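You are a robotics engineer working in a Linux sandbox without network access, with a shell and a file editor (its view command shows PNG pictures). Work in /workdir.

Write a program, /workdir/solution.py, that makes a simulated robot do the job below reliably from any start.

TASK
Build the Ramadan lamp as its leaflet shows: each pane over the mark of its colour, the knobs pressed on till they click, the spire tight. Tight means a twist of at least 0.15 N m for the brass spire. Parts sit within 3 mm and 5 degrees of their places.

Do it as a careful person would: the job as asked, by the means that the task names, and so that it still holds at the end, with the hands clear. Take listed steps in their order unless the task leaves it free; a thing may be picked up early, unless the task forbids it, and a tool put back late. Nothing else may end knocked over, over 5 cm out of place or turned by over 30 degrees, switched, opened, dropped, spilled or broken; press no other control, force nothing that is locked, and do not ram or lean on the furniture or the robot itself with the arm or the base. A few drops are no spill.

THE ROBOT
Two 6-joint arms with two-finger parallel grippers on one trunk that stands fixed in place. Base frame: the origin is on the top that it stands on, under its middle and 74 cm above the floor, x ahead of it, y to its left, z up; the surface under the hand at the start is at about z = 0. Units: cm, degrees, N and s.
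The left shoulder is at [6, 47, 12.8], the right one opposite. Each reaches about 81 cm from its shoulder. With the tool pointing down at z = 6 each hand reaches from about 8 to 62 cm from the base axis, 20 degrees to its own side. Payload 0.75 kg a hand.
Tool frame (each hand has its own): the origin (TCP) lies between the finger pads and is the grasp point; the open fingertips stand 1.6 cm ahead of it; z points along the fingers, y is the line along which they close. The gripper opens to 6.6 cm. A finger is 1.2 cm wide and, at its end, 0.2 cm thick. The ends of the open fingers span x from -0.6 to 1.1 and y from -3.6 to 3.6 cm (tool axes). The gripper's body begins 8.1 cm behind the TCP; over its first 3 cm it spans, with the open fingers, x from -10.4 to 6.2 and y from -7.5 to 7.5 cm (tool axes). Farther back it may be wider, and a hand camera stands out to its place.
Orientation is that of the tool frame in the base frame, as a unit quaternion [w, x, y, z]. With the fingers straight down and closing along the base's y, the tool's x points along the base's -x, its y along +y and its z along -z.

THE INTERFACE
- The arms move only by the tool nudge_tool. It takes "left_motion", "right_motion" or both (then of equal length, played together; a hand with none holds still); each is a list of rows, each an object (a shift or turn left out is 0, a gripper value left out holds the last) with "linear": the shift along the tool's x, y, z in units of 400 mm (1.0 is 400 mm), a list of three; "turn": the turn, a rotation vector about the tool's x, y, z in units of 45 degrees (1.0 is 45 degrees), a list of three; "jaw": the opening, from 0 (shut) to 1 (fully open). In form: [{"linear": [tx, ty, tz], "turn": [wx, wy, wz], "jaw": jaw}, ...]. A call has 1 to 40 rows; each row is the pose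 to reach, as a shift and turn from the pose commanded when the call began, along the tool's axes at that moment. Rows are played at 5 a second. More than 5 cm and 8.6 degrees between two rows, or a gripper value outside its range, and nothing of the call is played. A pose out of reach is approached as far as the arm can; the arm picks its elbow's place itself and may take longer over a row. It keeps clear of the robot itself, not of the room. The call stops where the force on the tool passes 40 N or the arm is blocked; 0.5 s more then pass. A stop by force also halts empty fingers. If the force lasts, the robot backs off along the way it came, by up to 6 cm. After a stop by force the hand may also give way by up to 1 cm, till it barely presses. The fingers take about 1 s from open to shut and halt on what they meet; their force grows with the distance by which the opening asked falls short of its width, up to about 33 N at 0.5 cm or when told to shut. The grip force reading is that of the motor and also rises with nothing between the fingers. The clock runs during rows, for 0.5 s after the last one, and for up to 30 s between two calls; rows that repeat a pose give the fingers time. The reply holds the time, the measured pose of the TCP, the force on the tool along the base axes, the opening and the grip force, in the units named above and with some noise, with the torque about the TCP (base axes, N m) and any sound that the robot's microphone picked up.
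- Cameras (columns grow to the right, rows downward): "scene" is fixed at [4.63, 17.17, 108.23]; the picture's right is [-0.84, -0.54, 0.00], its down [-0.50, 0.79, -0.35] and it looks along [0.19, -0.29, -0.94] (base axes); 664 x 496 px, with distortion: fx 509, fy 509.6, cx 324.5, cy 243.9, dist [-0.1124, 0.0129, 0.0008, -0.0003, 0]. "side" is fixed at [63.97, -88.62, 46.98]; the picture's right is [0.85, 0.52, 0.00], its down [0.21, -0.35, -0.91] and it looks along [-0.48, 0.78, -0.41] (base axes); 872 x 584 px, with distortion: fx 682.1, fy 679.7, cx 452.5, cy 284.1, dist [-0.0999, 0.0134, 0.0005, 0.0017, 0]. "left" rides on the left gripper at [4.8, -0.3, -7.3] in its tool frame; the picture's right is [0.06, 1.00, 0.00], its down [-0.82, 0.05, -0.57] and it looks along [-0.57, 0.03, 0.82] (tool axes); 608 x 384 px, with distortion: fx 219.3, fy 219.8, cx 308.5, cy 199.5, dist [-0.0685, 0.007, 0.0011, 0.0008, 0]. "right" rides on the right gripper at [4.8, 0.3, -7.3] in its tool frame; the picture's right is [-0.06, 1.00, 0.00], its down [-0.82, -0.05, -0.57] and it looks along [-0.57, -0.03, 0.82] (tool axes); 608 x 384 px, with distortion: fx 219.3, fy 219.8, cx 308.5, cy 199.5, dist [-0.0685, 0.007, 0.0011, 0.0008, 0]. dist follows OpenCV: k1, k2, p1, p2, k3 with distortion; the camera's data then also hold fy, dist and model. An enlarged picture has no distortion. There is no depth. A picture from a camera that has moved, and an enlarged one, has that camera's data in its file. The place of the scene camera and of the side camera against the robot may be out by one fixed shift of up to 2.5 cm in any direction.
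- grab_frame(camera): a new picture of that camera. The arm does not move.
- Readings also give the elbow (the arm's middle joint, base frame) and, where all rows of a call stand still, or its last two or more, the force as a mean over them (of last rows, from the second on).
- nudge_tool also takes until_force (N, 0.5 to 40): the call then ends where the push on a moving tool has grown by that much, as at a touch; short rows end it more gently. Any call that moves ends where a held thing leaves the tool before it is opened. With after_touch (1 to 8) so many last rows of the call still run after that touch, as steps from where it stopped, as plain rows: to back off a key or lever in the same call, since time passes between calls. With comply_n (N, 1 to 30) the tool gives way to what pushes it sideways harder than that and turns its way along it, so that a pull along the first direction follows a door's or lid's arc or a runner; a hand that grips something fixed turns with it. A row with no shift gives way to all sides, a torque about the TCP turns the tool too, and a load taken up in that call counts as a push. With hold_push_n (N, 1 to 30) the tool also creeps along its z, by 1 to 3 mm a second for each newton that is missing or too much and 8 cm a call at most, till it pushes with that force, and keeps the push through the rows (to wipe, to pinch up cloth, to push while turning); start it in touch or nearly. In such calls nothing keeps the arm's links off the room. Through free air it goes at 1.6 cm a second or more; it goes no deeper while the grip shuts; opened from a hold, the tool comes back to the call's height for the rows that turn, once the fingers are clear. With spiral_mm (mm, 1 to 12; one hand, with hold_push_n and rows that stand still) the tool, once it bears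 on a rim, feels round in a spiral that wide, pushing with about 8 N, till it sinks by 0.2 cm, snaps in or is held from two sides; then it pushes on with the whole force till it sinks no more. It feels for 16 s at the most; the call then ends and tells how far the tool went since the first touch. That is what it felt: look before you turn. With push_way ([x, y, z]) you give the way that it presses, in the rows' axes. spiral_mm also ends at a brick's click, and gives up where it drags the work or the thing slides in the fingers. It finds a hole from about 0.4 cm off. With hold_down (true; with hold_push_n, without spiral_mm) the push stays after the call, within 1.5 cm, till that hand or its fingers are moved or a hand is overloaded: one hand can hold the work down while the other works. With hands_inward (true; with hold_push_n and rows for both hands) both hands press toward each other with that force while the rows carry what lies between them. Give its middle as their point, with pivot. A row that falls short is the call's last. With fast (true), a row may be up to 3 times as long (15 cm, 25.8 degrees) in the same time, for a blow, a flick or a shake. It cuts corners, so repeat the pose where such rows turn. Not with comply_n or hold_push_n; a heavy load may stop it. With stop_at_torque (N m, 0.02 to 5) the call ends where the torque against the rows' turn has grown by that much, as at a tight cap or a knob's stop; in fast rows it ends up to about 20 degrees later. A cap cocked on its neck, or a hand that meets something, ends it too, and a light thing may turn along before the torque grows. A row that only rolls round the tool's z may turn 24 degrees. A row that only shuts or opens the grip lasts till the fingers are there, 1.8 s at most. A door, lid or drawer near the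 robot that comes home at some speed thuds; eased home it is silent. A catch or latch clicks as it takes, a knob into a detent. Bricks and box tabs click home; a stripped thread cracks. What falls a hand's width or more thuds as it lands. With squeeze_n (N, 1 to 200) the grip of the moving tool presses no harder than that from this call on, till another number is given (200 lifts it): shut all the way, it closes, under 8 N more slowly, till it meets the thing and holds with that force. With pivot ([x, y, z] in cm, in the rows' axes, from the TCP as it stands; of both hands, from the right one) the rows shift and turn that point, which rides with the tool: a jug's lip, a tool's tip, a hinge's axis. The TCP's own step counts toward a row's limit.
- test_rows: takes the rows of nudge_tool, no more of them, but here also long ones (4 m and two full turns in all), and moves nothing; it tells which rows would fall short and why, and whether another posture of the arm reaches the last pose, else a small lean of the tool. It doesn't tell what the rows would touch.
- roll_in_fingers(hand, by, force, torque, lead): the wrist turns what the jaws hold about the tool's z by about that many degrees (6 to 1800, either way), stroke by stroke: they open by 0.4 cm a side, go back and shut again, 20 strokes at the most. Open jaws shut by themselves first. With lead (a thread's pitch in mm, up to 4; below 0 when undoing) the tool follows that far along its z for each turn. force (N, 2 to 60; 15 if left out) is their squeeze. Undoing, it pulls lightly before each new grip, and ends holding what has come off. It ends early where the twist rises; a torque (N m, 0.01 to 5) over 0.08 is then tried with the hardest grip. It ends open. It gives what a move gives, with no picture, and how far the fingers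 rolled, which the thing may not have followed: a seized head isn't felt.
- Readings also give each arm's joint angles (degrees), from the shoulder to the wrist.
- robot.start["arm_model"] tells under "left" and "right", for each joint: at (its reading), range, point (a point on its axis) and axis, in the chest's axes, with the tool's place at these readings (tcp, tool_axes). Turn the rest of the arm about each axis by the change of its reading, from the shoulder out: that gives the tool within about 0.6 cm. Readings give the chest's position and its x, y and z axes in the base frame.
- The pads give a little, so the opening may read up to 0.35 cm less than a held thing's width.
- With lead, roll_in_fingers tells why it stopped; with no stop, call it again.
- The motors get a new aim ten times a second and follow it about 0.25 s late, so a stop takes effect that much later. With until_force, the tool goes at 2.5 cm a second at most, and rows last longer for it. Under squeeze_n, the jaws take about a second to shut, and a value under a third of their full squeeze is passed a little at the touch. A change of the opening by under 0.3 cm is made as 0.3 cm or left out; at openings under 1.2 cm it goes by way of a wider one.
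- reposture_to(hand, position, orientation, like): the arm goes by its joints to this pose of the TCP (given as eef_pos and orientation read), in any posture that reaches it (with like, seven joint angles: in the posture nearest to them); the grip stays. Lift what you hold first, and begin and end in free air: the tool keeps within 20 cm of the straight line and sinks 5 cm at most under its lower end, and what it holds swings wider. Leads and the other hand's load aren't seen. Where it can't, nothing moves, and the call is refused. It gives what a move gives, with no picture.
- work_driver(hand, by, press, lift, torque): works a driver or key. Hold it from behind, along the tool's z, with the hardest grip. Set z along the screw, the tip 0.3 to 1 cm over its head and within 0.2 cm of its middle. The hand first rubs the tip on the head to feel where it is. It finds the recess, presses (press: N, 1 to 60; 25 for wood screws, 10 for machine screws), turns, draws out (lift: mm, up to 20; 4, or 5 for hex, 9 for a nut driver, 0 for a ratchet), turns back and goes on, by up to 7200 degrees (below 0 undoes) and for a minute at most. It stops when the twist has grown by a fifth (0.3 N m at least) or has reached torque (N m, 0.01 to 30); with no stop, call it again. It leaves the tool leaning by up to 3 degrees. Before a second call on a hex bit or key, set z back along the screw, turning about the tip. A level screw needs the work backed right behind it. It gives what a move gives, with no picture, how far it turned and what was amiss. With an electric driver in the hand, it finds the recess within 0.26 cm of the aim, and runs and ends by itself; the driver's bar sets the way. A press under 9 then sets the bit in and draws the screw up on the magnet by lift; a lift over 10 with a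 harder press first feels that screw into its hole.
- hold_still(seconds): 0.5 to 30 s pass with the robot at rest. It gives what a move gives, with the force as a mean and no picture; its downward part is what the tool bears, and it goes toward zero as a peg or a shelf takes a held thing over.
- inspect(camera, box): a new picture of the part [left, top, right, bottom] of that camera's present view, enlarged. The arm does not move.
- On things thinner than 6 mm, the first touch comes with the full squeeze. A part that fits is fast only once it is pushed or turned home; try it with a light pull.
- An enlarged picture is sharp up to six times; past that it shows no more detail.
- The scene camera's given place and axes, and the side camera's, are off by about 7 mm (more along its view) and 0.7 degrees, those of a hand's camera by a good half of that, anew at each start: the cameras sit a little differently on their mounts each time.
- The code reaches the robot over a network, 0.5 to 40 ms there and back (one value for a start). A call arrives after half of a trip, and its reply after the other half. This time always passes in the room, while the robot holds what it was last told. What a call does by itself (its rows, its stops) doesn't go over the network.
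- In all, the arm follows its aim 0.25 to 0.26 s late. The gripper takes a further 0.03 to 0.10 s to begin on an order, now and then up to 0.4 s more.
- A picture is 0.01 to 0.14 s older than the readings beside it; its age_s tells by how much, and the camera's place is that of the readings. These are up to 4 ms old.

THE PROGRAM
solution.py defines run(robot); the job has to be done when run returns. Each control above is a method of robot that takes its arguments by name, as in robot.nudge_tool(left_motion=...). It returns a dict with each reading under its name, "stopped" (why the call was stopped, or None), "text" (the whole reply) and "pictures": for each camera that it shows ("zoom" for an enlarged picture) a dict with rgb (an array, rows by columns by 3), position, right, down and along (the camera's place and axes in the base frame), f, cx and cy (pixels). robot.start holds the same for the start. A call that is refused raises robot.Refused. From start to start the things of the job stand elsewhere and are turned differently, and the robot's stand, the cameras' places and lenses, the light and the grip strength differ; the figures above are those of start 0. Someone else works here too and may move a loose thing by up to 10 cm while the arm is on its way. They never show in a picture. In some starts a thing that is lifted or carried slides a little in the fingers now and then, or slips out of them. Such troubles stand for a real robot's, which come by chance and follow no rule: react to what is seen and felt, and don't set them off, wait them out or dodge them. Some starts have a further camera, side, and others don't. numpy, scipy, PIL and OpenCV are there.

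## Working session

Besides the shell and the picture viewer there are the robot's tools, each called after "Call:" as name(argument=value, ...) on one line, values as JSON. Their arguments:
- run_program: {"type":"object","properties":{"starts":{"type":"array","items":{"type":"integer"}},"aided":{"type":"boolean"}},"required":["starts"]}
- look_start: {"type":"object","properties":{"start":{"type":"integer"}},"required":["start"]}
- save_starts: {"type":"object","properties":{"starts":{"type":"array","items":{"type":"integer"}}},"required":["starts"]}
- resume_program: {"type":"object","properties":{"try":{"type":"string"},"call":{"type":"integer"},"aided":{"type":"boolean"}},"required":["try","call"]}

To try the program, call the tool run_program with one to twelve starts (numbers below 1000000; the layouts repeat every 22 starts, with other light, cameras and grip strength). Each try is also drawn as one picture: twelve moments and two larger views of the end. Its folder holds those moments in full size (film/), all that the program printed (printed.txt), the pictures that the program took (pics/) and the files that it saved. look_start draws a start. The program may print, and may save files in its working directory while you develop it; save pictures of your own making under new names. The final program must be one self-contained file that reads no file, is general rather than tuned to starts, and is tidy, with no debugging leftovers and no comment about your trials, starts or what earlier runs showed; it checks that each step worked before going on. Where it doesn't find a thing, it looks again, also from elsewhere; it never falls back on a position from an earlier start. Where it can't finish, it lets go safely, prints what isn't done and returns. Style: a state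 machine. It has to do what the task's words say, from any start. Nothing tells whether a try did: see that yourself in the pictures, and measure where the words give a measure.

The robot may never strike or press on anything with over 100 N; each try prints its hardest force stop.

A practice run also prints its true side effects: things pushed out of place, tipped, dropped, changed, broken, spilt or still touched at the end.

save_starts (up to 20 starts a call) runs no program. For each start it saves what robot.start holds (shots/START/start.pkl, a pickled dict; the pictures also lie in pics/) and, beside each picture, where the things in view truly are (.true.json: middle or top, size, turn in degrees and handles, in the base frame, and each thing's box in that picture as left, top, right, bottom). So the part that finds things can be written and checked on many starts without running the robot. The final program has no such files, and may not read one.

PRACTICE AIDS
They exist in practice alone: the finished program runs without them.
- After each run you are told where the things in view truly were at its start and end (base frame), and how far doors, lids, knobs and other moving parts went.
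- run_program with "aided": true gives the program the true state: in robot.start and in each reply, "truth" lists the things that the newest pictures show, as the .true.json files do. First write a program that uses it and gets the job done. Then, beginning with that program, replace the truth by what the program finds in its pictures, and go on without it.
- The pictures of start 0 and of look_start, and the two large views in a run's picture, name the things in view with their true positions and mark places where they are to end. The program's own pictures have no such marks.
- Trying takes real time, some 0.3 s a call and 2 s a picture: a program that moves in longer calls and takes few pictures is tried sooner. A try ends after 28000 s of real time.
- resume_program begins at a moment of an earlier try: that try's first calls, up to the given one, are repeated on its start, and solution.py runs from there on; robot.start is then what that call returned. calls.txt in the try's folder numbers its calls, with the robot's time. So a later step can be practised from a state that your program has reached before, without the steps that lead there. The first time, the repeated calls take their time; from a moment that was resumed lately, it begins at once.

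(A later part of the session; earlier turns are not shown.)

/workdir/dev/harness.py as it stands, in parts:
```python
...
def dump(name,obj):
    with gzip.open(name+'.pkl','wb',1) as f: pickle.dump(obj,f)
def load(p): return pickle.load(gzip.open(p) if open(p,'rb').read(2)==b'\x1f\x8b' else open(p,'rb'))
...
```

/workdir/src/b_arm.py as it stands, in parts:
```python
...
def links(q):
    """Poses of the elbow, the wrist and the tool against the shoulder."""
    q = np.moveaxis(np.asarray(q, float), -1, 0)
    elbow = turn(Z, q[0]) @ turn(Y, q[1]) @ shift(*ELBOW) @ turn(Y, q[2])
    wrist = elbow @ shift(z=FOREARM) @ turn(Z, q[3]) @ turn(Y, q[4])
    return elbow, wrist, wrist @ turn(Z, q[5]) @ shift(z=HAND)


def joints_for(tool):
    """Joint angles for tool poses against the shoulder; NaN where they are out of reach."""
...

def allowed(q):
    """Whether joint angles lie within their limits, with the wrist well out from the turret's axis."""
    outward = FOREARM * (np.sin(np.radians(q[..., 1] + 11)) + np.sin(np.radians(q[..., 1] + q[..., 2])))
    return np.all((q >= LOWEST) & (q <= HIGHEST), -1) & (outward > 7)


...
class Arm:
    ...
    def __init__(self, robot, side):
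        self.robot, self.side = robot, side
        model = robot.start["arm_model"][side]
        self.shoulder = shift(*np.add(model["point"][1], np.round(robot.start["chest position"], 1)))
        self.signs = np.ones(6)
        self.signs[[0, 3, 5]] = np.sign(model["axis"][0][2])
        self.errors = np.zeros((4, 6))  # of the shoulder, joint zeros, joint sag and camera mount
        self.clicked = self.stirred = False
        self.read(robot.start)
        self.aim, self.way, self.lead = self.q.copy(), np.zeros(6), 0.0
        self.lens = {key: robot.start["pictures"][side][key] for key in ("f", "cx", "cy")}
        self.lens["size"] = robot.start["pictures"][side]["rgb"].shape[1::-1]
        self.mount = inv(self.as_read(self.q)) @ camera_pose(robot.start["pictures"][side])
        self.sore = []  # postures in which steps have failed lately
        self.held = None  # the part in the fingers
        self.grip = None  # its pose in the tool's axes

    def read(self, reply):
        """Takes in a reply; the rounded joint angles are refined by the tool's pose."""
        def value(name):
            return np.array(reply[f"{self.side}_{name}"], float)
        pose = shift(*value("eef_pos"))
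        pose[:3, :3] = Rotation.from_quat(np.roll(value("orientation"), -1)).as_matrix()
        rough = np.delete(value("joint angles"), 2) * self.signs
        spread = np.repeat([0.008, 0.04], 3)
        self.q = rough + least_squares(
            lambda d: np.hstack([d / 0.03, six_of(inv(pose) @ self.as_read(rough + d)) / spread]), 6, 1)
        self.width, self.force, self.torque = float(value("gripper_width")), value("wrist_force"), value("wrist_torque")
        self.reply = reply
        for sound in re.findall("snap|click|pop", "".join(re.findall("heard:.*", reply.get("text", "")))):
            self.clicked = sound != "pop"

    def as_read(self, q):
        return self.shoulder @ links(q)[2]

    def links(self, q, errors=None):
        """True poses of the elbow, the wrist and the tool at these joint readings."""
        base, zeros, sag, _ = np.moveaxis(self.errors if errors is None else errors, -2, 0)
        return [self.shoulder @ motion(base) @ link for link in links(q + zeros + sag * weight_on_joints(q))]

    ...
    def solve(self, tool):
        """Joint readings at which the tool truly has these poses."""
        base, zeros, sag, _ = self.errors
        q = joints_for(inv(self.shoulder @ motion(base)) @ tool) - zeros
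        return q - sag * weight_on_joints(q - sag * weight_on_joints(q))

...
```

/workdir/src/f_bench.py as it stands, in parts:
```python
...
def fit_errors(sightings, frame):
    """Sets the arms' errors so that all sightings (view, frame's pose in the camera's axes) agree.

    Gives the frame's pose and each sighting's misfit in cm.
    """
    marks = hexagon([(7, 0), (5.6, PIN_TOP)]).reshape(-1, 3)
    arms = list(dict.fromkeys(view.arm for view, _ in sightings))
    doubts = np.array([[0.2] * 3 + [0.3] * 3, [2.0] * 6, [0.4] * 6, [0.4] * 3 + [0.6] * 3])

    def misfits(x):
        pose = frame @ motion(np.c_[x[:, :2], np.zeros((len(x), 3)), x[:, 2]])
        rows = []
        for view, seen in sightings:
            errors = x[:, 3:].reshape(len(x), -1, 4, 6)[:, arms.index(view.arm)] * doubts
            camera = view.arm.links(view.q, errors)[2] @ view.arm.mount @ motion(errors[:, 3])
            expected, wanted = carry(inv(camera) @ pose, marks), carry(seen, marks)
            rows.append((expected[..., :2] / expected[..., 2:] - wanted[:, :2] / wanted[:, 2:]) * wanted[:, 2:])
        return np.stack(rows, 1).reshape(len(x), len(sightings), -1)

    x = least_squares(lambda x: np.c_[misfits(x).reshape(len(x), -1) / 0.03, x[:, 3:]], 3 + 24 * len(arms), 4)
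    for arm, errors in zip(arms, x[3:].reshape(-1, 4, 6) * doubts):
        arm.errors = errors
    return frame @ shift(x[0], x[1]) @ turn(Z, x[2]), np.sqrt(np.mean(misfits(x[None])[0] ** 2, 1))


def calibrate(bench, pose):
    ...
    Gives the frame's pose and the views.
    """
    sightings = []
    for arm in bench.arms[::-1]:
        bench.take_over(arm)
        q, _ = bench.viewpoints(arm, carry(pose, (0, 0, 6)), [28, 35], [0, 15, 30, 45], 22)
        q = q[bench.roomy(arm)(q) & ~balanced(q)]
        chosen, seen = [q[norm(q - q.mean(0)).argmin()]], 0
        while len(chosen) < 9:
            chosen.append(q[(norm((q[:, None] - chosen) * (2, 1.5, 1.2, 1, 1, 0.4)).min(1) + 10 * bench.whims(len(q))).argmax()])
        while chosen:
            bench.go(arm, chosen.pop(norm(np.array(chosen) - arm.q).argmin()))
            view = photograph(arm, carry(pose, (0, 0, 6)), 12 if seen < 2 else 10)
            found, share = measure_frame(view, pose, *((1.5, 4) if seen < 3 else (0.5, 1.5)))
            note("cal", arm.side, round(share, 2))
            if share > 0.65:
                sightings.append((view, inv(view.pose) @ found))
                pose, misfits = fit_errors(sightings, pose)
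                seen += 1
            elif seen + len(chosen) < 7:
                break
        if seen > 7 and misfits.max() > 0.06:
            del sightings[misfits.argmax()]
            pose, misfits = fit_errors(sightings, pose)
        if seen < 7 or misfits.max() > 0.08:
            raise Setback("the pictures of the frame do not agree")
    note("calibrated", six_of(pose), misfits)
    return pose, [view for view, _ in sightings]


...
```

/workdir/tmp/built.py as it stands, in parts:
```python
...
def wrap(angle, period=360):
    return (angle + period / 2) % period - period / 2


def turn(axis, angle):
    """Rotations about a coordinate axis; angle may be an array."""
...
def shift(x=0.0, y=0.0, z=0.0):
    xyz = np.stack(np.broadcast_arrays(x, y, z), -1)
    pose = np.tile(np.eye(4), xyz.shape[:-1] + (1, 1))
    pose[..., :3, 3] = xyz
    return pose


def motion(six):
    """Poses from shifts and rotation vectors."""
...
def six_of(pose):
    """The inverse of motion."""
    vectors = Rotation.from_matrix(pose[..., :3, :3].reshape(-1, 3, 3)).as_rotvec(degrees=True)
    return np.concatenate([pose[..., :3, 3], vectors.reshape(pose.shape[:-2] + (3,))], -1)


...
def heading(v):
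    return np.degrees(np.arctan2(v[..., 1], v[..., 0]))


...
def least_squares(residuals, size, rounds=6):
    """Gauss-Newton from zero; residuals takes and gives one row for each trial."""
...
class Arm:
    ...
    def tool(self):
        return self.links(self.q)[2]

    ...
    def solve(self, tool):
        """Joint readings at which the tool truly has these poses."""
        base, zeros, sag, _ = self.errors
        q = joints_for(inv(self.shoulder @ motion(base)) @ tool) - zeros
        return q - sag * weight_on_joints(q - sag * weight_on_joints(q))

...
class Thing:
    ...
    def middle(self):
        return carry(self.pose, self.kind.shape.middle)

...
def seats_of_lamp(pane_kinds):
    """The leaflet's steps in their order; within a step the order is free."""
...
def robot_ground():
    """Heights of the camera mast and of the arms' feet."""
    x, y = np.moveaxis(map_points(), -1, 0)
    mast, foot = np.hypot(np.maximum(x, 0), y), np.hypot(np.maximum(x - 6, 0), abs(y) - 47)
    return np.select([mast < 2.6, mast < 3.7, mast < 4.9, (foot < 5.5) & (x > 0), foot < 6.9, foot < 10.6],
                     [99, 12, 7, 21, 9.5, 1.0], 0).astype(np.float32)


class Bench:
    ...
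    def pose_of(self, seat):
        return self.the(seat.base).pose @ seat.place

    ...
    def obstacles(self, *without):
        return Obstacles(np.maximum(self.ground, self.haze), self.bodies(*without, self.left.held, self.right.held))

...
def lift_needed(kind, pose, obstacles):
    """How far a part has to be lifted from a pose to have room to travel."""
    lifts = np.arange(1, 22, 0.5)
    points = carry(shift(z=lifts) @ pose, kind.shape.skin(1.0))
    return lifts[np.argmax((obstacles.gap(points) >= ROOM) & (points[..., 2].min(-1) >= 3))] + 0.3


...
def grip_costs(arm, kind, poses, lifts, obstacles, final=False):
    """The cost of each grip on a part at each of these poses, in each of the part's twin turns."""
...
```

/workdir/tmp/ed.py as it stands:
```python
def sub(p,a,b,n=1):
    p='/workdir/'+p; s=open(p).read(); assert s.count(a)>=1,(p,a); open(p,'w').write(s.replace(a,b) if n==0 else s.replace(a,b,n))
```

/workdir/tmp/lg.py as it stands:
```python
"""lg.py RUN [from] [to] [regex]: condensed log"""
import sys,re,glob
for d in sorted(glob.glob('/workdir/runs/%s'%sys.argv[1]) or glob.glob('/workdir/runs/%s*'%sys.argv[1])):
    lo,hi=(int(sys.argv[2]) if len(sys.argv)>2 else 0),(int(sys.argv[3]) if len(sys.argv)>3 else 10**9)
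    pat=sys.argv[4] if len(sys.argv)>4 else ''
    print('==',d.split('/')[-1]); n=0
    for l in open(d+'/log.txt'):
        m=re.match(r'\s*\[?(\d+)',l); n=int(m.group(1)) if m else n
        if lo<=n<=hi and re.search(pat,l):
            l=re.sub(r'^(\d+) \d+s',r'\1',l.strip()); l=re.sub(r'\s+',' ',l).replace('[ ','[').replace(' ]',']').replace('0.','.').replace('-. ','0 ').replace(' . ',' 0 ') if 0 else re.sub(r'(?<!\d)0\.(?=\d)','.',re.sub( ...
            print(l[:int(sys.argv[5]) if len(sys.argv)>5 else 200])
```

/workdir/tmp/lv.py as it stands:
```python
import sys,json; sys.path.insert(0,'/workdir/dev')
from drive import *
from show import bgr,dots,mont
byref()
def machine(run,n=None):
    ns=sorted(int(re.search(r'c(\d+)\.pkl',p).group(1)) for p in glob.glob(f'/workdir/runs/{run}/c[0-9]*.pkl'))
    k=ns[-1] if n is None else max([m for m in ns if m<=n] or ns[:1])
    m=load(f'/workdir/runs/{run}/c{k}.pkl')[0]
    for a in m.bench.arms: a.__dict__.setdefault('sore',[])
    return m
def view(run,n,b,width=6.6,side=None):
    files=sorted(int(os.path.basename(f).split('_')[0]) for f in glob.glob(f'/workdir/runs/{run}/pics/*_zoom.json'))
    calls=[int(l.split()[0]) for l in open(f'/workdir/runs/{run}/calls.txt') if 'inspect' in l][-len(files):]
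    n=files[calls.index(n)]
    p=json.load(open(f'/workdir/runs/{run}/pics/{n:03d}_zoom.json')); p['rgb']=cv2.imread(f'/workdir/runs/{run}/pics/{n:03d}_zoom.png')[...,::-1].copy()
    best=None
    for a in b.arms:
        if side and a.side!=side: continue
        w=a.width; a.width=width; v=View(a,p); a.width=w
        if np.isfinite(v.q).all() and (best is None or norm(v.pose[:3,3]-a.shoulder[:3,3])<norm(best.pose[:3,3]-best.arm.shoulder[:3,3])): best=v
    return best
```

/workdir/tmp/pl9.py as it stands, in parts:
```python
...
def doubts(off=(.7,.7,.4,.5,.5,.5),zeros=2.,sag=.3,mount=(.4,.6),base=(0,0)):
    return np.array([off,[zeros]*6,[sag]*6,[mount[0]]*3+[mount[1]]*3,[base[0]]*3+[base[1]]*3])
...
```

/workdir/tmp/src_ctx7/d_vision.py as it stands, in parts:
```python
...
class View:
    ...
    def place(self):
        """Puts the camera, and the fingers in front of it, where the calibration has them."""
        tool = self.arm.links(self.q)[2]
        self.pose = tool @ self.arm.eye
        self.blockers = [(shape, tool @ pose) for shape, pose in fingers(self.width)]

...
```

```bash
cd /workdir; grep -n "\.errors\|view\.q\|as_read" src/*.py dev/*.py | cut -c1-170; cp -r src tmp/src_ctx9; cat tmp/ed.py; cd tmp; cat > e1.py <<'EOF'
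from ed import sub
sub('src/b_arm.py','''def allowed(q):''','''def displaced(q, change):
    """The joint angles at which the tool stands a small change of pose, in the shoulder's axes, from where it does at q."""
    return q + np.nan_to_num(wrap(joints_for(change @ links(q)[2]) - q))


def allowed(q):''')
sub('src/b_arm.py','# of the shoulder, joint zeros, joint sag and camera mount','# of the pose readings, joint zeros, joint sag and camera mount')
sub('src/b_arm.py','''        """Takes in a reply; the rounded joint angles are refined by the tool's pose."""''','''        """Takes in a reply; the rounded joint angles are refined by the tool's pose, and q becomes those of the motors."""''')
sub('src/b_arm.py','''        self.q = rough + least_squares(
            lambda d: np.hstack([d / 0.03, six_of(inv(pose) @ self.as_read(rough + d)) / spread]), 6, 1)
''','''        fine = rough + least_squares(
            lambda d: np.hstack([d / 0.03, six_of(inv(pose) @ self.shoulder @ links(rough + d)[2]) / spread]), 6, 1)
        self.q = displaced(fine, motion(self.errors[0]))
''')
sub('src/b_arm.py','''        return self.shoulder @ links(q)[2]

''','''        return self.shoulder @ inv(motion(self.errors[0])) @ links(q)[2]

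    def correct(self, errors):
        """Takes on a new estimate of the errors; the arm stays where it is."""
        change = motion(errors[0]) @ inv(motion(self.errors[0]))
        self.q, self.aim, self.errors = displaced(self.q, change), displaced(self.aim, change), errors

''')
sub('src/b_arm.py','''        """True poses of the elbow, the wrist and the tool at these joint readings."""
        base, zeros, sag, _ = np.moveaxis(self.errors if errors is None else errors, -2, 0)
        return [self.shoulder @ motion(base) @ link for link in''','''        """True poses of the elbow, the wrist and the tool at these joint readings."""
        _, zeros, sag, _ = np.moveaxis(self.errors if errors is None else errors, -2, 0)
        return [self.shoulder @ link for link in''')
sub('src/b_arm.py','''        base, zeros, sag, _ = self.errors
        q = joints_for(inv(self.shoulder @ motion(base)) @ tool) - zeros''','''        _, zeros, sag, _ = self.errors
        q = joints_for(inv(self.shoulder) @ tool) - zeros''')
sub('src/d_vision.py','''        tool = self.arm.links(self.q)[2]
        self.pose = tool''','''        tool = self.arm.links(displaced(self.q, motion(self.arm.errors[0])))[2]
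        self.pose = tool''')
sub('src/f_bench.py','''    doubts = np.array([[0.2] * 3 + [0.3] * 3, [2.0] * 6, [0.4] * 6, [0.4] * 3 + [0.6] * 3])

    def misfits(x):
        pose = frame @ motion(np.c_[x[:, :2], np.zeros((len(x), 3)), x[:, 2]])
        rows = []
        for view, seen in sightings:
            errors = x[:, 3:].reshape(len(x), -1, 4, 6)[:, arms.index(view.arm)] * doubts
            camera = view.arm.links(view.q, errors)[2] @ view.arm.mount @ motion(errors[:, 3])
''','''    doubts = np.array([[0.6, 0.6, 0.2, 0.4, 0.4, 0.2], [2.0] * 6, [0.2] * 6, [0.4] * 3 + [0.6] * 3])
    lasting = 3 + doubts.size * len(arms)  # the further unknowns are the joints' jitter at each sighting

    def misfits(x, jitter):
        pose = frame @ motion(np.c_[x[:, :2], np.zeros((len(x), 3)), x[:, 2]])
        rows = []
        for (view, seen), stray in zip(sightings, np.split(jitter * x[:, lasting:], len(sightings), 1)):
            errors = x[:, 3:lasting].reshape(len(x), -1, 4, 6)[:, arms.index(view.arm)] * doubts
            q = displaced(view.q, motion(errors[:, 0])) + stray
            camera = view.arm.links(q, errors)[2] @ view.arm.mount @ motion(errors[:, 3])
''')
sub('src/f_bench.py','''    x = least_squares(lambda x: np.c_[misfits(x).reshape(len(x), -1) / 0.03, x[:, 3:]], 3 + 24 * len(arms), 4)
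    for arm, errors in zip(arms, x[3:].reshape(-1, 4, 6) * doubts):
        arm.errors = errors
    return frame @ shift(x[0], x[1]) @ turn(Z, x[2]), np.sqrt(np.mean(misfits(x[None])[0] ** 2, 1))''','''    x = least_squares(lambda x: np.c_[misfits(x, 0.03).reshape(len(x), -1) / 0.03, x[:, 3:]], lasting + 6 * len(sightings), 4)
    for arm, errors in zip(arms, x[3:lasting].reshape(-1, 4, 6) * doubts):
        arm.correct(errors)
    return frame @ shift(x[0], x[1]) @ turn(Z, x[2]), np.sqrt(np.mean(misfits(x[None], 0)[0] ** 2, 1))''')
sub('src/f_bench.py','while len(chosen) < 9:','while len(chosen) < 12:')
sub('src/f_bench.py','''            elif seen + len(chosen) < 7:
                break
        if seen > 7 and misfits.max() > 0.06:
            del sightings[misfits.argmax()]
            pose, misfits = fit_errors(sightings, pose)
        if seen < 7 or misfits.max() > 0.08:''','''            elif seen + len(chosen) < 8:
                break
        while seen > 8 and misfits.max() > 0.075:
            del sightings[misfits.argmax()]
            pose, misfits = fit_errors(sightings, pose)
            seen -= 1
        if seen < 8 or misfits.max() > 0.1:''')
EOF
python e1.py; cat > cv.py <<'EOF'
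from lv import *
for run in ('042_start19','042_start16'):
    b,S,pose=load(f'/workdir/tmp/cal_{run}.pkl')
    for a in b.arms: a.errors=np.zeros((4,6))
    t=time.time(); p,m=fit_errors(S,pose); print(run,six_of(p),m.round(3),'%.1fs'%(time.time()-t))
    for a in b.arms: print(a.side,*a.errors)
EOF
python cv.py | sed 's/  */ /g'
```

```text
src/b_arm.py:79:        self.errors = np.zeros((4, 6))  # of the shoulder, joint zeros, joint sag and camera mount
src/b_arm.py:85:        self.mount = inv(self.as_read(self.q)) @ camera_pose(robot.start["pictures"][side])
src/b_arm.py:99:            lambda d: np.hstack([d / 0.03, six_of(inv(pose) @ self.as_read(rough + d)) / spread]), 6, 1)
src/b_arm.py:105:    def as_read(self, q):
src/b_arm.py:110:        base, zeros, sag, _ = np.moveaxis(self.errors if errors is None else errors, -2, 0)
src/b_arm.py:126:        return self.mount @ motion(self.errors[3])
src/b_arm.py:130:        base, zeros, sag, _ = self.errors
src/b_arm.py:138:            steps = six_of(inv(self.as_read(self.aim)) @ self.as_read(batch))
src/b_arm.py:157:        poses = self.as_read(np.array(aims))
src/f_bench.py:241:            camera = view.arm.links(view.q, errors)[2] @ view.arm.mount @ motion(errors[:, 3])
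src/f_bench.py:248:        arm.errors = errors
dev/fake.py:8:        s.T={h:a.as_read(a.q) for h,a in s.A.items()}; s.w={h:6.6 for h in s.A}; s.t=0; s.n=0
def sub(p,a,b,n=1):
    p='/workdir/'+p; s=open(p).read(); assert s.count(a)>=1,(p,a); open(p,'w').write(s.replace(a,b) if n==0 else s.replace(a,b,n))
042_start19 [20.74 5.3 0. 0. 0. 28.84] [0.02 0.04 0.03 0.04 0.03 0.02 0.02 0.01 0.02 0.01 0.02 0.01 0.01 0.02 0.01 0.01 0.02 0.01] 0.1s
left [-0.57 0.49 -0.04 -0.34 0.26 0.01] [ 1.01 -0.03 -0.52 -3.76 -1.5 -3.23] [0. 0.08 0.05 0.05 0.09 0.05] [-0.31 -0.3 -0.52 -0.14 0.05 -0.25]
right [-1.09 0.05 -0.04 0.07 0.11 -0. ] [-0.4 -0.02 -0.14 0.84 -3.56 1.02] [-0. 0.01 -0.01 0.05 -0.26 0.01] [-0.28 -0.14 0.33 0.04 -0.31 -0.04]
042_start16 [ 33.48 5.16 0. 0. 0. -12.35] [0.01 0.01 0.01 0.02 0.03 0.02 0.01 0.02 0.01 0.02 0.01 0.02 0.03 0.02 0.03 0.02 0.05 0.04] 0.1s
left [-1.04 0.02 -0.12 0.17 0.45 -0.01] [-1.18 -0.26 -0.31 3.22 -2.36 1.26] [ 0. -0.04 -0.12 -0.07 -0. 0.05] [ 0.02 -0.02 -0.11 0.3 -0.4 -0.15]
right [-0.17 -0.63 -0.18 0.24 0.41 -0.02] [-1.72 -0.27 -0.53 5.95 1.22 -1.57] [-0. 0.03 -0.12 -0.06 -0.08 0.01] [ 0.46 0.06 0.75 -0.14 0.2 -0.14]
```

```bash
cd /workdir/tmp; python lg.py 042_start14 0 9999 'state|SETBACK|lamp|stock|calibrated|move|post|END' 150 | head -70
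```

```text
== 042_start14
0 state take_bearings
126 calibrated [33.98 -10.75 0. 0. 0. 20.46] [.05 .02 .01 .02 .01 .02 .02 .02 .03 .01 .02 .01 .01 .01 .01 .01 .01 .01]
126 stock [-.94 .93 -.87 .82 -.68 .85] []
126 state choose
126 state fetch
129 move left 15 15 [26. 18. 0.]
149 state deliver
168 state choose
168 state fetch
172 move right 0 0 [3.6 -14.64 .65]
191 state deliver
210 state choose
210 state fetch
214 move left 0 0 [3.6 14.84 .65]
237 state deliver
254 state choose
254 state pull
274 post 1.45
288 state find_lamp
293 lamp [12.92 2.34 .03 .04 .16 43.08] .83
293 state choose
293 state pull
311 post 1.45
314 state find_lamp
319 lamp [13.22 2.87 .01 -.01 -.02 43.66] .86
319 state choose
319 state fetch
322 move left 0 0 seat
342 state deliver
376 state fasten
379 state check
384 state tick_off
384 state choose
384 state fetch
390 move left 0 0 seat
412 state deliver
479 state fasten
482 state check
487 state tick_off
487 state choose
487 state fetch
492 move left 10 10 seat
514 state deliver
578 state fasten
581 state check
586 state tick_off
586 state choose
586 state fetch
591 SETBACK there is no way to bring the red pane to its place
591 state recover
592 state choose
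592 state fetch
595 move left 10 10 seat
619 state deliver
686 state fasten
689 state check
694 state tick_off
694 state choose
694 state fetch
699 move left 0 0 seat
721 state deliver
793 state fasten
796 state check
801 state tick_off
801 state choose
801 state fetch
807 move left 0 0 seat
831 state deliver
899 state fasten
```

```bash
cd /workdir/tmp; python lg.py 042_start18 1000 1700 'state|SETBACK|lamp|stock|calibrated|move|post|END| T |push' 130 | head -120
```

```text
== 042_start18
1040 state fasten
1043 state check
[1045] T green pane [20.5 4.5 8.1] -29.0 0
1048 state tick_off
1048 state choose
1048 state fetch
1053 move left 0 0 seat
1074 state deliver
[1077] T held green pane off [.03 -.11 -.02] tilt 1
1139 state fasten
1142 state check
[1144] T green pane [20.4 14.1 8.1] -149.0 0
1147 state tick_off
1147 state choose
1147 state fetch
1151 move right 10 10 seat
1170 state deliver
[1174] T held six-sided collar off [.04 .11 -.05] tilt 1
1206 state fasten
1209 state check
[1211] T six-sided collar [23.3 9.3 13.2] -89.0 0
1214 state tick_off
1214 state choose
1214 state fetch
1219 move right 30 30 [23.8 -2.76 .65]
1235 state deliver
1254 state choose
1254 state fetch
1259 move right 30 60 seat
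[1264] T corner knob [19.7 -19.1 .6] 172.0 90
1277 state deliver
1314 state fasten
1327 state check
1332 SETBACK the knob is not home
1332 state press_home
1355 state check
1355 state tick_off
1355 state choose
1355 state fetch
1359 state make_room
1359 push left 40 [-4.93 -3.42 0.]
1387 pushed -.05 [.5 3.3 1.7]
1389 state choose
1389 state fetch
[1395] T corner knob [11.5 5.3 .6] -83.0 90
1395 SETBACK the knob is not where it was
1395 state recover
1395 state search
1415 state choose
1415 state fetch
1420 move right 20 20 [40.8 -27. .65]
1442 state deliver
1459 state choose
1459 state fetch
[1463] T corner knob [42.3 -27.1 .6] -119.0 90
1463 move right 45 45 seat
1484 state deliver
[1488] T held corner knob off [-0. .07 -.1] tilt 2
1517 state fasten
1524 state check
1524 state tick_off
1524 state choose
1524 state fetch
[1530] T corner knob [23.4 2.8 14.9] -170.0 0
1530 move right 45 45 seat
1538 SETBACK the right arm was stopped: out of reach
1538 state recover
1539 state choose
1539 state fetch
1545 move right 30 60 seat
1563 state deliver
1600 state fasten
1607 state check
1607 state tick_off
1607 state choose
1607 state fetch
1613 state make_room
1613 push left 40 [3.54 -2.78 0.]
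1638 pushed -.12 [0. 4.3 2.2]
1640 state choose
1640 state fetch
1641 SETBACK the left arm cannot reach on a straight way
1641 state recover
1641 state choose
1641 state fetch
1641 SETBACK the left arm cannot reach on a straight way
1641 state recover
1641 state choose
1641 state fetch
1641 SETBACK the left arm cannot reach on a straight way
1641 state recover
1641 state choose
1641 state fetch
1641 SETBACK the left arm cannot reach on a straight way
1641 state recover
1641 state choose
1641 state fetch
1641 SETBACK the left arm cannot reach on a straight way
1641 state recover
1641 state choose
1641 state fetch
1641 SETBACK the left arm cannot reach on a straight way
1641 state recover
1641 state choose
1641 state fetch
1641 SETBACK the left arm cannot reach on a straight way
1641 state recover
1641 state choose
1641 state fetch
1641 SETBACK the left arm cannot reach on a straight way
1641 state recover
1641 state choose
1641 state fetch
1641 SETBACK the left arm cannot reach on a straight way
1641 state recover
1641 state choose
1641 state fetch
1641 SETBACK the left arm cannot reach on a straight way
1641 state recover
```

```bash
cd /workdir/tmp; python lg.py 042_start18 1600 1645 '' 170 | head -24; cat > t18.py <<'EOF'
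from lv import *
import traceback
m=machine('042_start18',1641); b=m.bench
for a in b.arms: print(a.side,a.q.round(1),a.tool[:3,3],allowed(a.q),a.width,a.errors[0], a.solve(a.tool).round(1))
for t in b.loose: print(t.kind.name,t.middle,round(heading(t.pose[:3,2])),t.setbacks)
m=machine('042_start18',1613); b=m.bench
for t in b.loose: 
    if t.kind is knob: print(t.kind.name,t.middle,round(heading(t.pose[:3,2])),t.setbacks)
EOF
python t18.py; grep -v inspect ../runs/042_start18/calls.txt | tail -12 | cut -c1-200; ls ../runs/042_start18 | grep -v '^n\|^c[0-9]'
```

```text
== 042_start18
1600 sight knob [0. 0. -0. .27 .11 -.32] base [.03 -.03 -.01] [.07 -.03 .08] .67/135 .80/143 .88/281 .81/366 .91/130 .89/234 .38/14 .83/296 .95/144 .91/243
1600 off [-.03 .03 .13 .25 1.03 -.1]
1600 state fasten
1601 press .8 [-.7 -1.9 7.] 1.18
1602 press .78 [-1.6 -1.9 10.7] 1.18
[1603] None heard: snap
1603 press .63 [0. -.8 16.8] 1.18
1607 state check
1607 state tick_off
1607 state choose
1607 state fetch
1613 locate knob .88 .8 [11.61 5.32 .65] 90
1613 state make_room
1613 push left 40 [3.54 -2.78 0.]
1638 pushed -.12 [0. 4.3 2.2]
1640 state choose
1640 state fetch
1641 SETBACK the left arm cannot reach on a straight way
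1641 state recover
1641 state choose
1641 state fetch
1641 SETBACK the left arm cannot reach on a straight way
1641 state recover
left [-95.6  11.1 121.7  56.4  41.1 167.1] [12.28  5.49  5.68] True 6.6 [-0.01 -0.17 -0.08  0.11  0.13 -0.02] [-95.6  11.1 121.7  56.4  41.1 167.1]
right [ 13.2 -28.9 105.    0.8 102.   14.7] [ 25.63 -42.28  29.01] True 2.57 [ 0.01  0.17 -0.02 -0.13 -0.28 -0.01] [ 13.2 -28.9 105.    0.8 102.   14.7]
leaflet [51.  15.6 19. ] 0 0
dome [ 27.06 -28.53   5.85] 0 0
board [ 14.88 -15.94   1.  ] 0 0
rack [28.2  32.4   1.35] 0 0
spire [19.13 54.09  1.25] 79 0
blue bead [12.17 35.77  1.1 ] 0 0
white bead [ 8.42 17.83  1.1 ] -168 0
knob [7.77 4.48 0.65] 20 6
knob [ 3.54 -6.42  0.65] -114 6
knob [14.69  2.89  0.65] 7 6
knob [7.77 4.48 0.65] 20 1
knob [ 3.54 -6.42  0.65] -114 1
knob [11.5   5.32  0.65] 9 0
1630 1772.0 s nudge_tool
1631 1772.7 s nudge_tool
1632 1773.5 s nudge_tool
1633 1774.2 s nudge_tool
1634 1775.0 s nudge_tool
1635 1775.7 s nudge_tool
1636 1776.4 s nudge_tool
1637 1777.2 s nudge_tool
1638 1777.9 s nudge_tool
1639 1779.5 s nudge_tool
1640 1780.4 s nudge_tool
1641 1782.2 s nudge_tool
calls.txt
film
film.png
log.txt
pics
printed.txt
solution.py
```

```bash
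cd /workdir/tmp; python lg.py 042_start18 0 1420 'knob|lamp|move|stock|pull' 150 | grep -v "sight\|pull \[" | head -60; cat > t18.py <<'EOF'
from lv import *
for n in (130,1214,1359,1389,1415):
  m=machine('042_start18',n); b=m.bench; print(n,b.the(frame).pose[:2,3],[(t.middle[:2].round(1).tolist(),round(heading(t.pose[:3,2]))) for t in b.loose if t.kind is knob])
EOF
python t18.py; ls ../runs/042_start18/film
```

```text
== 042_start18
127 stock [-.89 .81 -.89 .9 -.86 .86] []
130 move left 0 0 seat
198 move left 0 0 seat
526 move on True
606 move left 0 0 seat
708 move left 0 0 seat
850 move left 0 0 seat
951 move left 0 0 seat
1053 move left 0 0 seat
1151 move right 10 10 seat
1219 locate knob .89 .72 [8.53 -34.7 .64] 90
1219 move right 30 30 [23.8 -2.76 .65]
1223 locate knob .87 .77 [8.51 -34.68 .63] 90
1259 locate knob .88 .81 [24.36 -3.76 .66] 90
1259 move right 30 60 seat
[1264] T corner knob [19.7 -19.1 .6] 172.0 90
1264 locate knob .89 .81 [24.36 -3.79 .66] 90
1332 SETBACK the knob is not home
1359 locate knob .88 .71 [12.16 7.53 .64] 90
[1395] T corner knob [11.5 5.3 .6] -83.0 90
1395 locate knob .0 .02 [22.18 -9.49 .65] 90
1395 SETBACK the knob is not where it was
1420 locate knob .87 .77 [12.04 .8 .63] 90
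1420 move right 20 20 [40.8 -27. .65]
130 [23.39  9.24] [([8.4, -34.8], -157), ([11.7, 7.4], -162), ([22.2, -9.5], -114), ([12.0, 0.8], 124), ([3.5, -6.4], -112), ([1.3, -16.0], -124)]
1214 [23.39  9.24] [([8.4, -34.8], -157), ([11.7, 7.4], -162), ([22.2, -9.5], -114), ([12.0, 0.8], 124), ([3.5, -6.4], -112), ([1.3, -16.0], -124)]
1359 [23.39  9.24] [([11.7, 7.4], -162), ([22.2, -9.5], -114), ([12.0, 0.8], 124), ([3.5, -6.4], -112), ([1.3, -16.0], -124)]
1389 [23.39  9.24] [([7.8, 4.5], 20), ([22.2, -9.5], -114), ([12.0, 0.8], 124), ([3.5, -6.4], -112), ([1.3, -16.0], -124)]
1415 [23.39  9.24] [([7.8, 4.5], 20), ([12.0, 0.8], 124), ([3.5, -6.4], -112), ([1.3, -16.0], -124), ([11.5, 5.3], 9)]
00_0s.png
01_66s.png
02_107s.png
03_180s.png
04_286s.png
05_437s.png
06_600s.png
07_873s.png
08_1029s.png
09_1264s.png
10_1477s.png
11_1782s.png
```

View /workdir/runs/042_start18/film.png

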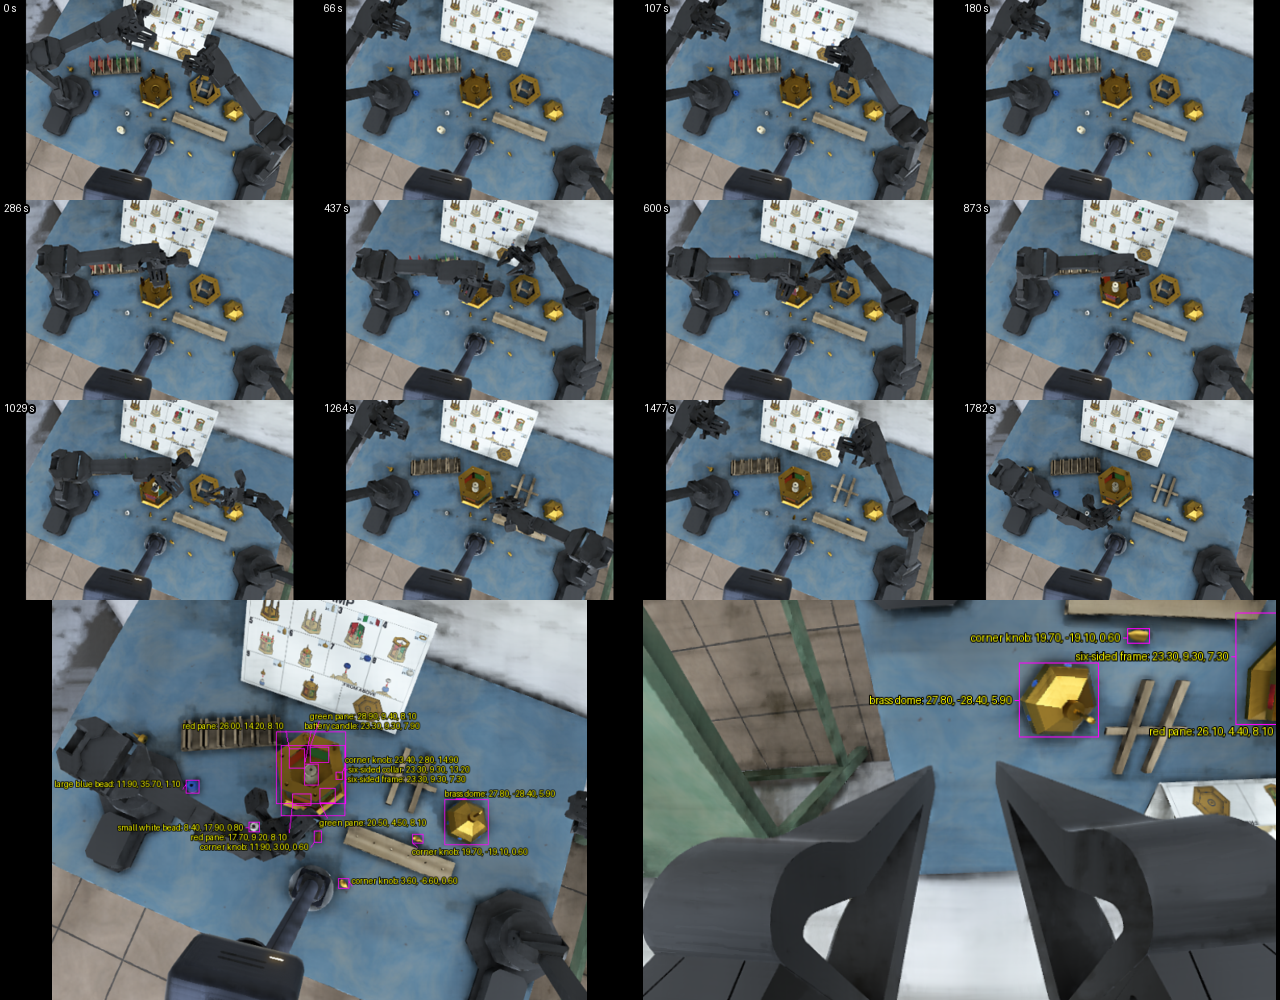

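```bash
cd /workdir/runs; grep -c " push " 04*/log.txt | grep -v ":0"; for r in $(grep -l " push " 04*/log.txt); do echo == $r; grep -B3 -A14 " push " $r/log.txt | grep "push\|locate\| T \|move\|SETB" | sed 's/  */ /g' | cut -c1-110; done | head -70
```

```text
040_start5/log.txt:3
042_start16/log.txt:1
042_start18/log.txt:2
== 040_start5/log.txt
== 042_start16/log.txt
== 042_start18/log.txtgrep: 040_start5/log.txt/log.txt: Not a directory
grep: 042_start16/log.txt/log.txt: Not a directory
grep: 042_start18/log.txt/log.txt: Not a directory
```

```bash
cd /workdir/tmp; cat > t14.py <<'EOF'
from lv import *
m=machine('042_start14',130); b=m.bench
print(b.the(frame).pose[:2,3]); 
for t in b.loose: print(t.kind.name,t.middle.round(1),round(heading(t.pose[:3,2])))
EOF
python t14.py; python - <<'EOF'
import cv2
im=cv2.imread('/workdir/runs/042_start14/film.png'); print(im.shape); cv2.imwrite('/workdir/tmp/v.png',im[600:,:640])
EOF
grep -H " lamp \[" ../runs/04[0-2]*/log.txt | sed 's/  */ /g; s/.*runs.//; s/.log.txt//' | cut -c1-70; grep -H "calibrated" ../runs/04[0-2]*/log.txt | sed 's/  */ /g; s/.*runs.//; s/.log.txt//' | cut -c1-58
```

```text
[ 33.98 -10.75]
leaflet [ 61.8 -10.4  19. ] 0
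collar [ 43.  -31.6   1.7] 0
dome [ 44.6 -50.8   5.8] 0
board [ 24.8 -36.3   1. ] 0
rack [36.2 14.4  1.4] 0
red pane [36.2 16.4  5.7] 0
red pane [36.4 20.4  5.7] 0
red pane [36.6 24.8  5.7] 0
green pane [35.8  8.2  5.7] 0
green pane [36.  12.2  5.7] 0
green pane [35.6  3.8  5.7] 0
candle [20.7 26.4  4.3] 0
spire [27.4 26.5  1.3] -87
blue bead [47.2  7.6  1.1] 0
white bead [26.2  4.9  0.8] 0
knob [49.1 -9.3  0.7] 153
knob [49.2 -0.3  0.7] -125
knob [ 30.7 -27.5   0.7] -80
knob [15.5 -8.2  0.7] -111
knob [ 20.4 -10.8   0.7] 0
knob [ 13.8 -16.9   0.7] -104
(1000, 1280, 3)
040_start1:356 544s lamp [19.35 1.15 0.03 -0.03 0.05 33.83] 0.25
040_start1:397 619s lamp [20.92 5.5 0. 0.02 0.03 7.9 ] 0.86
040_start10:152 284s lamp [16.48 8.14 0.01 -0.05 0.06 22.16] 0.74
040_start10:184 323s lamp [16.48 8.13 -0.02 0. -0.01 22.18] 0.28
040_start11:214 405s lamp [28.24 5.72 -0. -0.03 -0.05 30.69] 0.15
040_start11:254 484s lamp [24.63 7.47 -0.01 0.02 -0.01 32.62] 0.87
040_start4:204 354s lamp [16.1 4.63 0.01 0.01 -0.01 25.39] 0.87
040_start5:152 275s lamp [26.11 8.61 -0. 0.02 0.07 9.3 ] 0.85
040_start5:215 359s lamp [25.55 7.7 0.03 -0.01 0.06 14.16] 0.88
040_start7:152 281s lamp [22.93 6.2 0.09 -0. -0.06 12.19] 0.89
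040_start9:202 339s lamp [20.25 6.01 -0.01 0.03 -0.07 21.69] 0.84
041_start22:187 323s lamp [23.01 6.23 -0. 0.19 -0.08 18.8 ] 0.77
041_start23:324 500s lamp [17.42 5.12 -0.02 0.09 -0.06 43.05] 0.79
041_start24:242 401s lamp [19.28 2.81 0.02 -0.08 0.07 25.37] 0.83
041_start24:267 435s lamp [19.27 4.43 0.03 0.12 0. 26.67] 0.83
041_start26:203 342s lamp [15.71 3.83 0. 0.06 -0.07 25.09] 0.8
041_start6:245 388s lamp [17.19 5.28 0.05 -0.03 0.01 3.12] 0.75
041_start7:154 288s lamp [22.95 5.97 0.01 0.04 -0.02 11.6 ] 0.88
041_start8:245 407s lamp [ 21.1 5.56 0. 0.11 0.03 -25.11] 0.84
042_start12:205 334s lamp [16.4 7.16 -0. -0.04 -0.02 27.64] 0.82
042_start13:155 285s lamp [22.92 6.95 0.01 0.04 -0. 24.5 ] 0.85
042_start14:293 466s lamp [12.92 2.34 0.03 0.04 0.16 43.08] 0.83
042_start14:319 501s lamp [13.22 2.87 0.01 -0.01 -0.02 43.66] 0.86
042_start15:267 480s lamp [16.11 4.39 -0.02 0.12 -0.1 19.36] 0.81
042_start16:200 334s lamp [20.41 6.75 -0.03 0.08 0.01 -1.68] 0.8
042_start17:150 270s lamp [28.6 9.43 -0.01 0.12 0.06 49.96] 0.77
040_start1:125 220s calibrated [32.1 -1.27 0. 0. 0. 31.31]
040_start10:125 219s calibrated [29.68 12.53 0. 0. 0. 13.0
040_start11:205 366s calibrated [28.21 5.74 0. 0. 0. 30.63
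040_start3:124 216s calibrated [19.65 6.8 0. 0. 0. 31.97] 
040_start4:128 227s calibrated [16.84 -1.3 0. 0. 0. 31.12]
040_start5:125 218s calibrated [26.98 9.97 0. 0. 0. 2.34] 
040_start7:126 221s calibrated [31.14 8.39 0. 0. 0. 29.65]
040_start9:126 226s calibrated [32.75 0.56 0. 0. 0. 26.13]
041_start22:126 223s calibrated [29.83 0.17 0. 0. 0. 41.41
041_start23:125 223s calibrated [32.24 -1.22 0. 0. 0. 31.3
041_start24:125 224s calibrated [ 38.46 -11.52 0. 0. 0. 0.
041_start25:126 222s calibrated [19.7 6.8 0. 0. 0. 31.87] 
041_start26:126 218s calibrated [16.77 -1.22 0. 0. 0. 31.2
041_start6:127 220s calibrated [30.41 -2.99 0. 0. 0. 52.95
041_start7:126 226s calibrated [31.11 8.27 0. 0. 0. 29.55]
041_start8:125 225s calibrated [ 33.66 -1.14 0. 0. 0. -28.
042_start12:128 221s calibrated [29.74 12.41 0. 0. 0. 23.3
042_start13:126 221s calibrated [33.12 13.12 0. 0. 0. 54.2
042_start14:126 218s calibrated [ 33.98 -10.75 0. 0. 0. 20
042_start15:243 426s calibrated [15.26 -1.3 0. 0. 0. 16.78
042_start16:126 218s calibrated [ 34.14 5.3 0. 0. 0. -12.8
042_start17:125 215s calibrated [31.35 12.06 0. 0. 0. 43.7
042_start18:127 227s calibrated [23.39 9.24 0. 0. 0. 30.05
042_start19:125 221s calibrated [21.41 5.02 0. 0. 0. 28.93
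```

View /workdir/tmp/v.png

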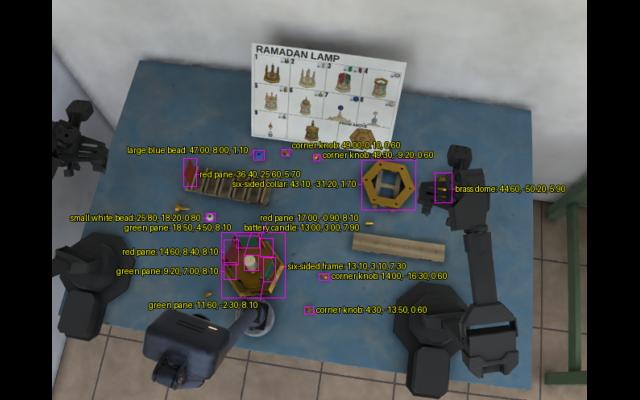

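```bash
cd /workdir/runs; for r in $(grep -l " push " 04*/log.txt); do echo == $r; grep -B3 -A14 " push " $r | grep "push\|locate\| T \|move\|SETB" | sed 's/  */ /g' | cut -c1-110; done | head -40; cd ../tmp; cat > site.py <<'EOF'
from lv import *
m=machine('042_start14',130); b=m.bench
for a in b.arms: a.errors=np.zeros((4,6)); a.sore=[]
b.ground=robot_ground(); b.haze[:]=0
def costs(x,y,yaw):
    b.things=[Thing(frame,shift(x,y)@turn(Z,yaw))]; out={}
    for step in seats_of_lamp([red_pane]*6):
        ob=b.obstacles(); C=[]
        for s in step:
            p=b.pose_of(s); C.append([grip_costs(a,s.kind,p[None],[lift_needed(s.kind,p,ob)],ob,True).min() for a in b.arms])
        C=np.array(C); out[s.kind.name]=C[:,0].max() if s.kind is red_pane else C.min(1).max()
        b.things+=[Thing(s.kind,b.pose_of(s)) for s in step]
    return out
t=time.time(); R={}
for x in range(12,32,2):
    for y in (-4,-1,2,5,8,11,14,18):
        R[x,y]=[costs(x,y,yaw) for yaw in (0,20,40)]
    print(x,'%.0fs'%(time.time()-t),flush=True)
dump('site',R)
for k in ('red pane','collar','knob','spire'):
    print(k)
    for x in range(12,32,2): print(x,' | '.join(' '.join('%3.1f'%r[k] for r in R[x,y]) for y in (-4,-1,2,5,8,11,14,18)))
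EOF
timeout 570 python site.py
```

```text
== 040_start5/log.txt
155 280s locate knob 0.9 0.82 [8.38 1.34 0.65] 90
155 280s push right 24 [ -1.76 -13.38 0. ]
183 318s pushed 11.26 [ 3.1 11.3 5.1]
 [193] T corner knob [8.5 0.5 0.6] -171.0 90
 [215] T six-sided frame [25.9 7.8 7.3] 14.0 0
218 363s locate candle 0.93 0.94 [26.41 25.42 4.32] 0
218 363s move left 0 0 seat
1711 1799s locate knob 0.92 0.79 [8.25 0.48 0.64] 90
1711 1799s push right 40 [0.69 7.47 0. ]
1742 1831s pushed -0.03 [-1.1 -6.3 1.9]
 [1749] T corner knob [9.7 6.6 0.6] 158.0 90
1749 1846s locate knob 0.85 0.8 [9.38 6.5 0.64] 90
1749 1846s push left 0 [0.9 7.45 0. ]
1790 1888s pushed -0.06 [-0.6 -6.3 0.7]
 [1798] T corner knob [11.8 12.5 0.6] 104.0 90
1798 1897s locate knob 0.85 0.61 [11.47 12.38 0.64] 90
1798 1897s move left 0 0 [ 5.4 14.8 0.65]
1802 1912s locate knob 0.89 0.74 [11.45 12.35 0.63] 90
 [1834] T corner knob [ 4.2 14.9 0.6] -90.0 90
== 042_start16/log.txt
 [1552] T corner knob [23.3 11.9 14.9] -46.0 0
1552 1530s locate knob 0.88 0.76 [29.13 -9.93 0.65] 90
1552 1530s push right 12 [ 1.51 -4.24 0. ]
1577 1563s pushed -0.06 [ 4.6 6.3 -2.4]
 [1583] T corner knob [ 28.7 -12.3 0.6] -117.0 111
1583 1571s locate knob 0.93 0.8 [ 46.27 -27.84 0.66] 90
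1583 1571s move right 30 60 seat
1588 1583s locate knob 0.93 0.79 [ 46.13 -27.67 0.65] 90
 [1611] T held corner knob off [ 0.27 0.48 -0.09] tilt 2
== 042_start18/log.txt
1359 1410s locate knob 0.88 0.71 [12.16 7.53 0.64] 90
1359 1410s push left 40 [-4.93 -3.42 0. ]
1387 1450s pushed -0.05 [0.5 3.3 1.7]
 [1395] T corner knob [11.5 5.3 0.6] -83.0 90
1395 1469s locate knob 0.0 0.02 [22.18 -9.49 0.65] 90
1395 1469s SETBACK the knob is not where it was
1420 1502s locate knob 0.87 0.77 [12.04 0.8 0.63] 90
1420 1502s move right 20 20 [ 40.8 -27. 0.65]
1427 1523s locate knob 0.81 0.84 [12.07 0.83 0.65] 90
12 53s
14 106s
16 164s
18 224s
20 283s
22 341s
24 394s
26 456s
28 517s
```

```bash
cd /workdir/tmp; ls -la site.py site.pkl 2>&1; ps aux | grep python | head; cat ../solution.py; grep -n "displaced" ../src/*.py | cut -c1-140
```

```text
ls: cannot access 'site.pkl': No such file or directory
-rw-r--r-- 1 agent agent 1001 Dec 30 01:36 site.py
agent    10188  0.0  0.0   4320  2624 ?        S    01:49   0:00 grep python
import sys; sys.path.insert(0,'/workdir/dev')
from drive import *
def run(robot):
    go(robot,pics=1)
../src/b_arm.py:36:def displaced(q, change):
../src/b_arm.py:105:        self.q = displaced(fine, motion(self.errors[0]))
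../src/b_arm.py:117:        self.q, self.aim, self.errors = displaced(self.q, change), displaced(self.aim, change), errors
../src/d_vision.py:45:        tool = self.arm.links(displaced(self.q, motion(self.arm.errors[0])))[2]
../src/f_bench.py:242:            q = displaced(view.q, motion(errors[:, 0])) + stray
```

```bash
cd /workdir/tmp; mv site.py sitemap.py; sed -i "s/^        C=np.array(C)/        if C: C=np.array(C)/; s/; out\[s.kind.name\]/; out[s.kind.name]/; s/for s in step:$/for s in step if step[0].kind in (red_pane,collar,knob,spire) else ():/; s/dump('site',R)/dump('sitemap',R)/" sitemap.py; sed -n 6,16p sitemap.py; nohup python sitemap.py > sitemap.txt 2>&1 &
```

```text
    b.things=[Thing(frame,shift(x,y)@turn(Z,yaw))]; out={}
    for step in seats_of_lamp([red_pane]*6):
        ob=b.obstacles(); C=[]
        for s in step if step[0].kind in (red_pane,collar,knob,spire) else ():
            p=b.pose_of(s); C.append([grip_costs(a,s.kind,p[None],[lift_needed(s.kind,p,ob)],ob,True).min() for a in b.arms])
        if C: C=np.array(C); out[s.kind.name]=C[:,0].max() if s.kind is red_pane else C.min(1).max()
        b.things+=[Thing(s.kind,b.pose_of(s)) for s in step]
    return out
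t=time.time(); R={}
for x in range(12,32,2):
    for y in (-4,-1,2,5,8,11,14,18):
```

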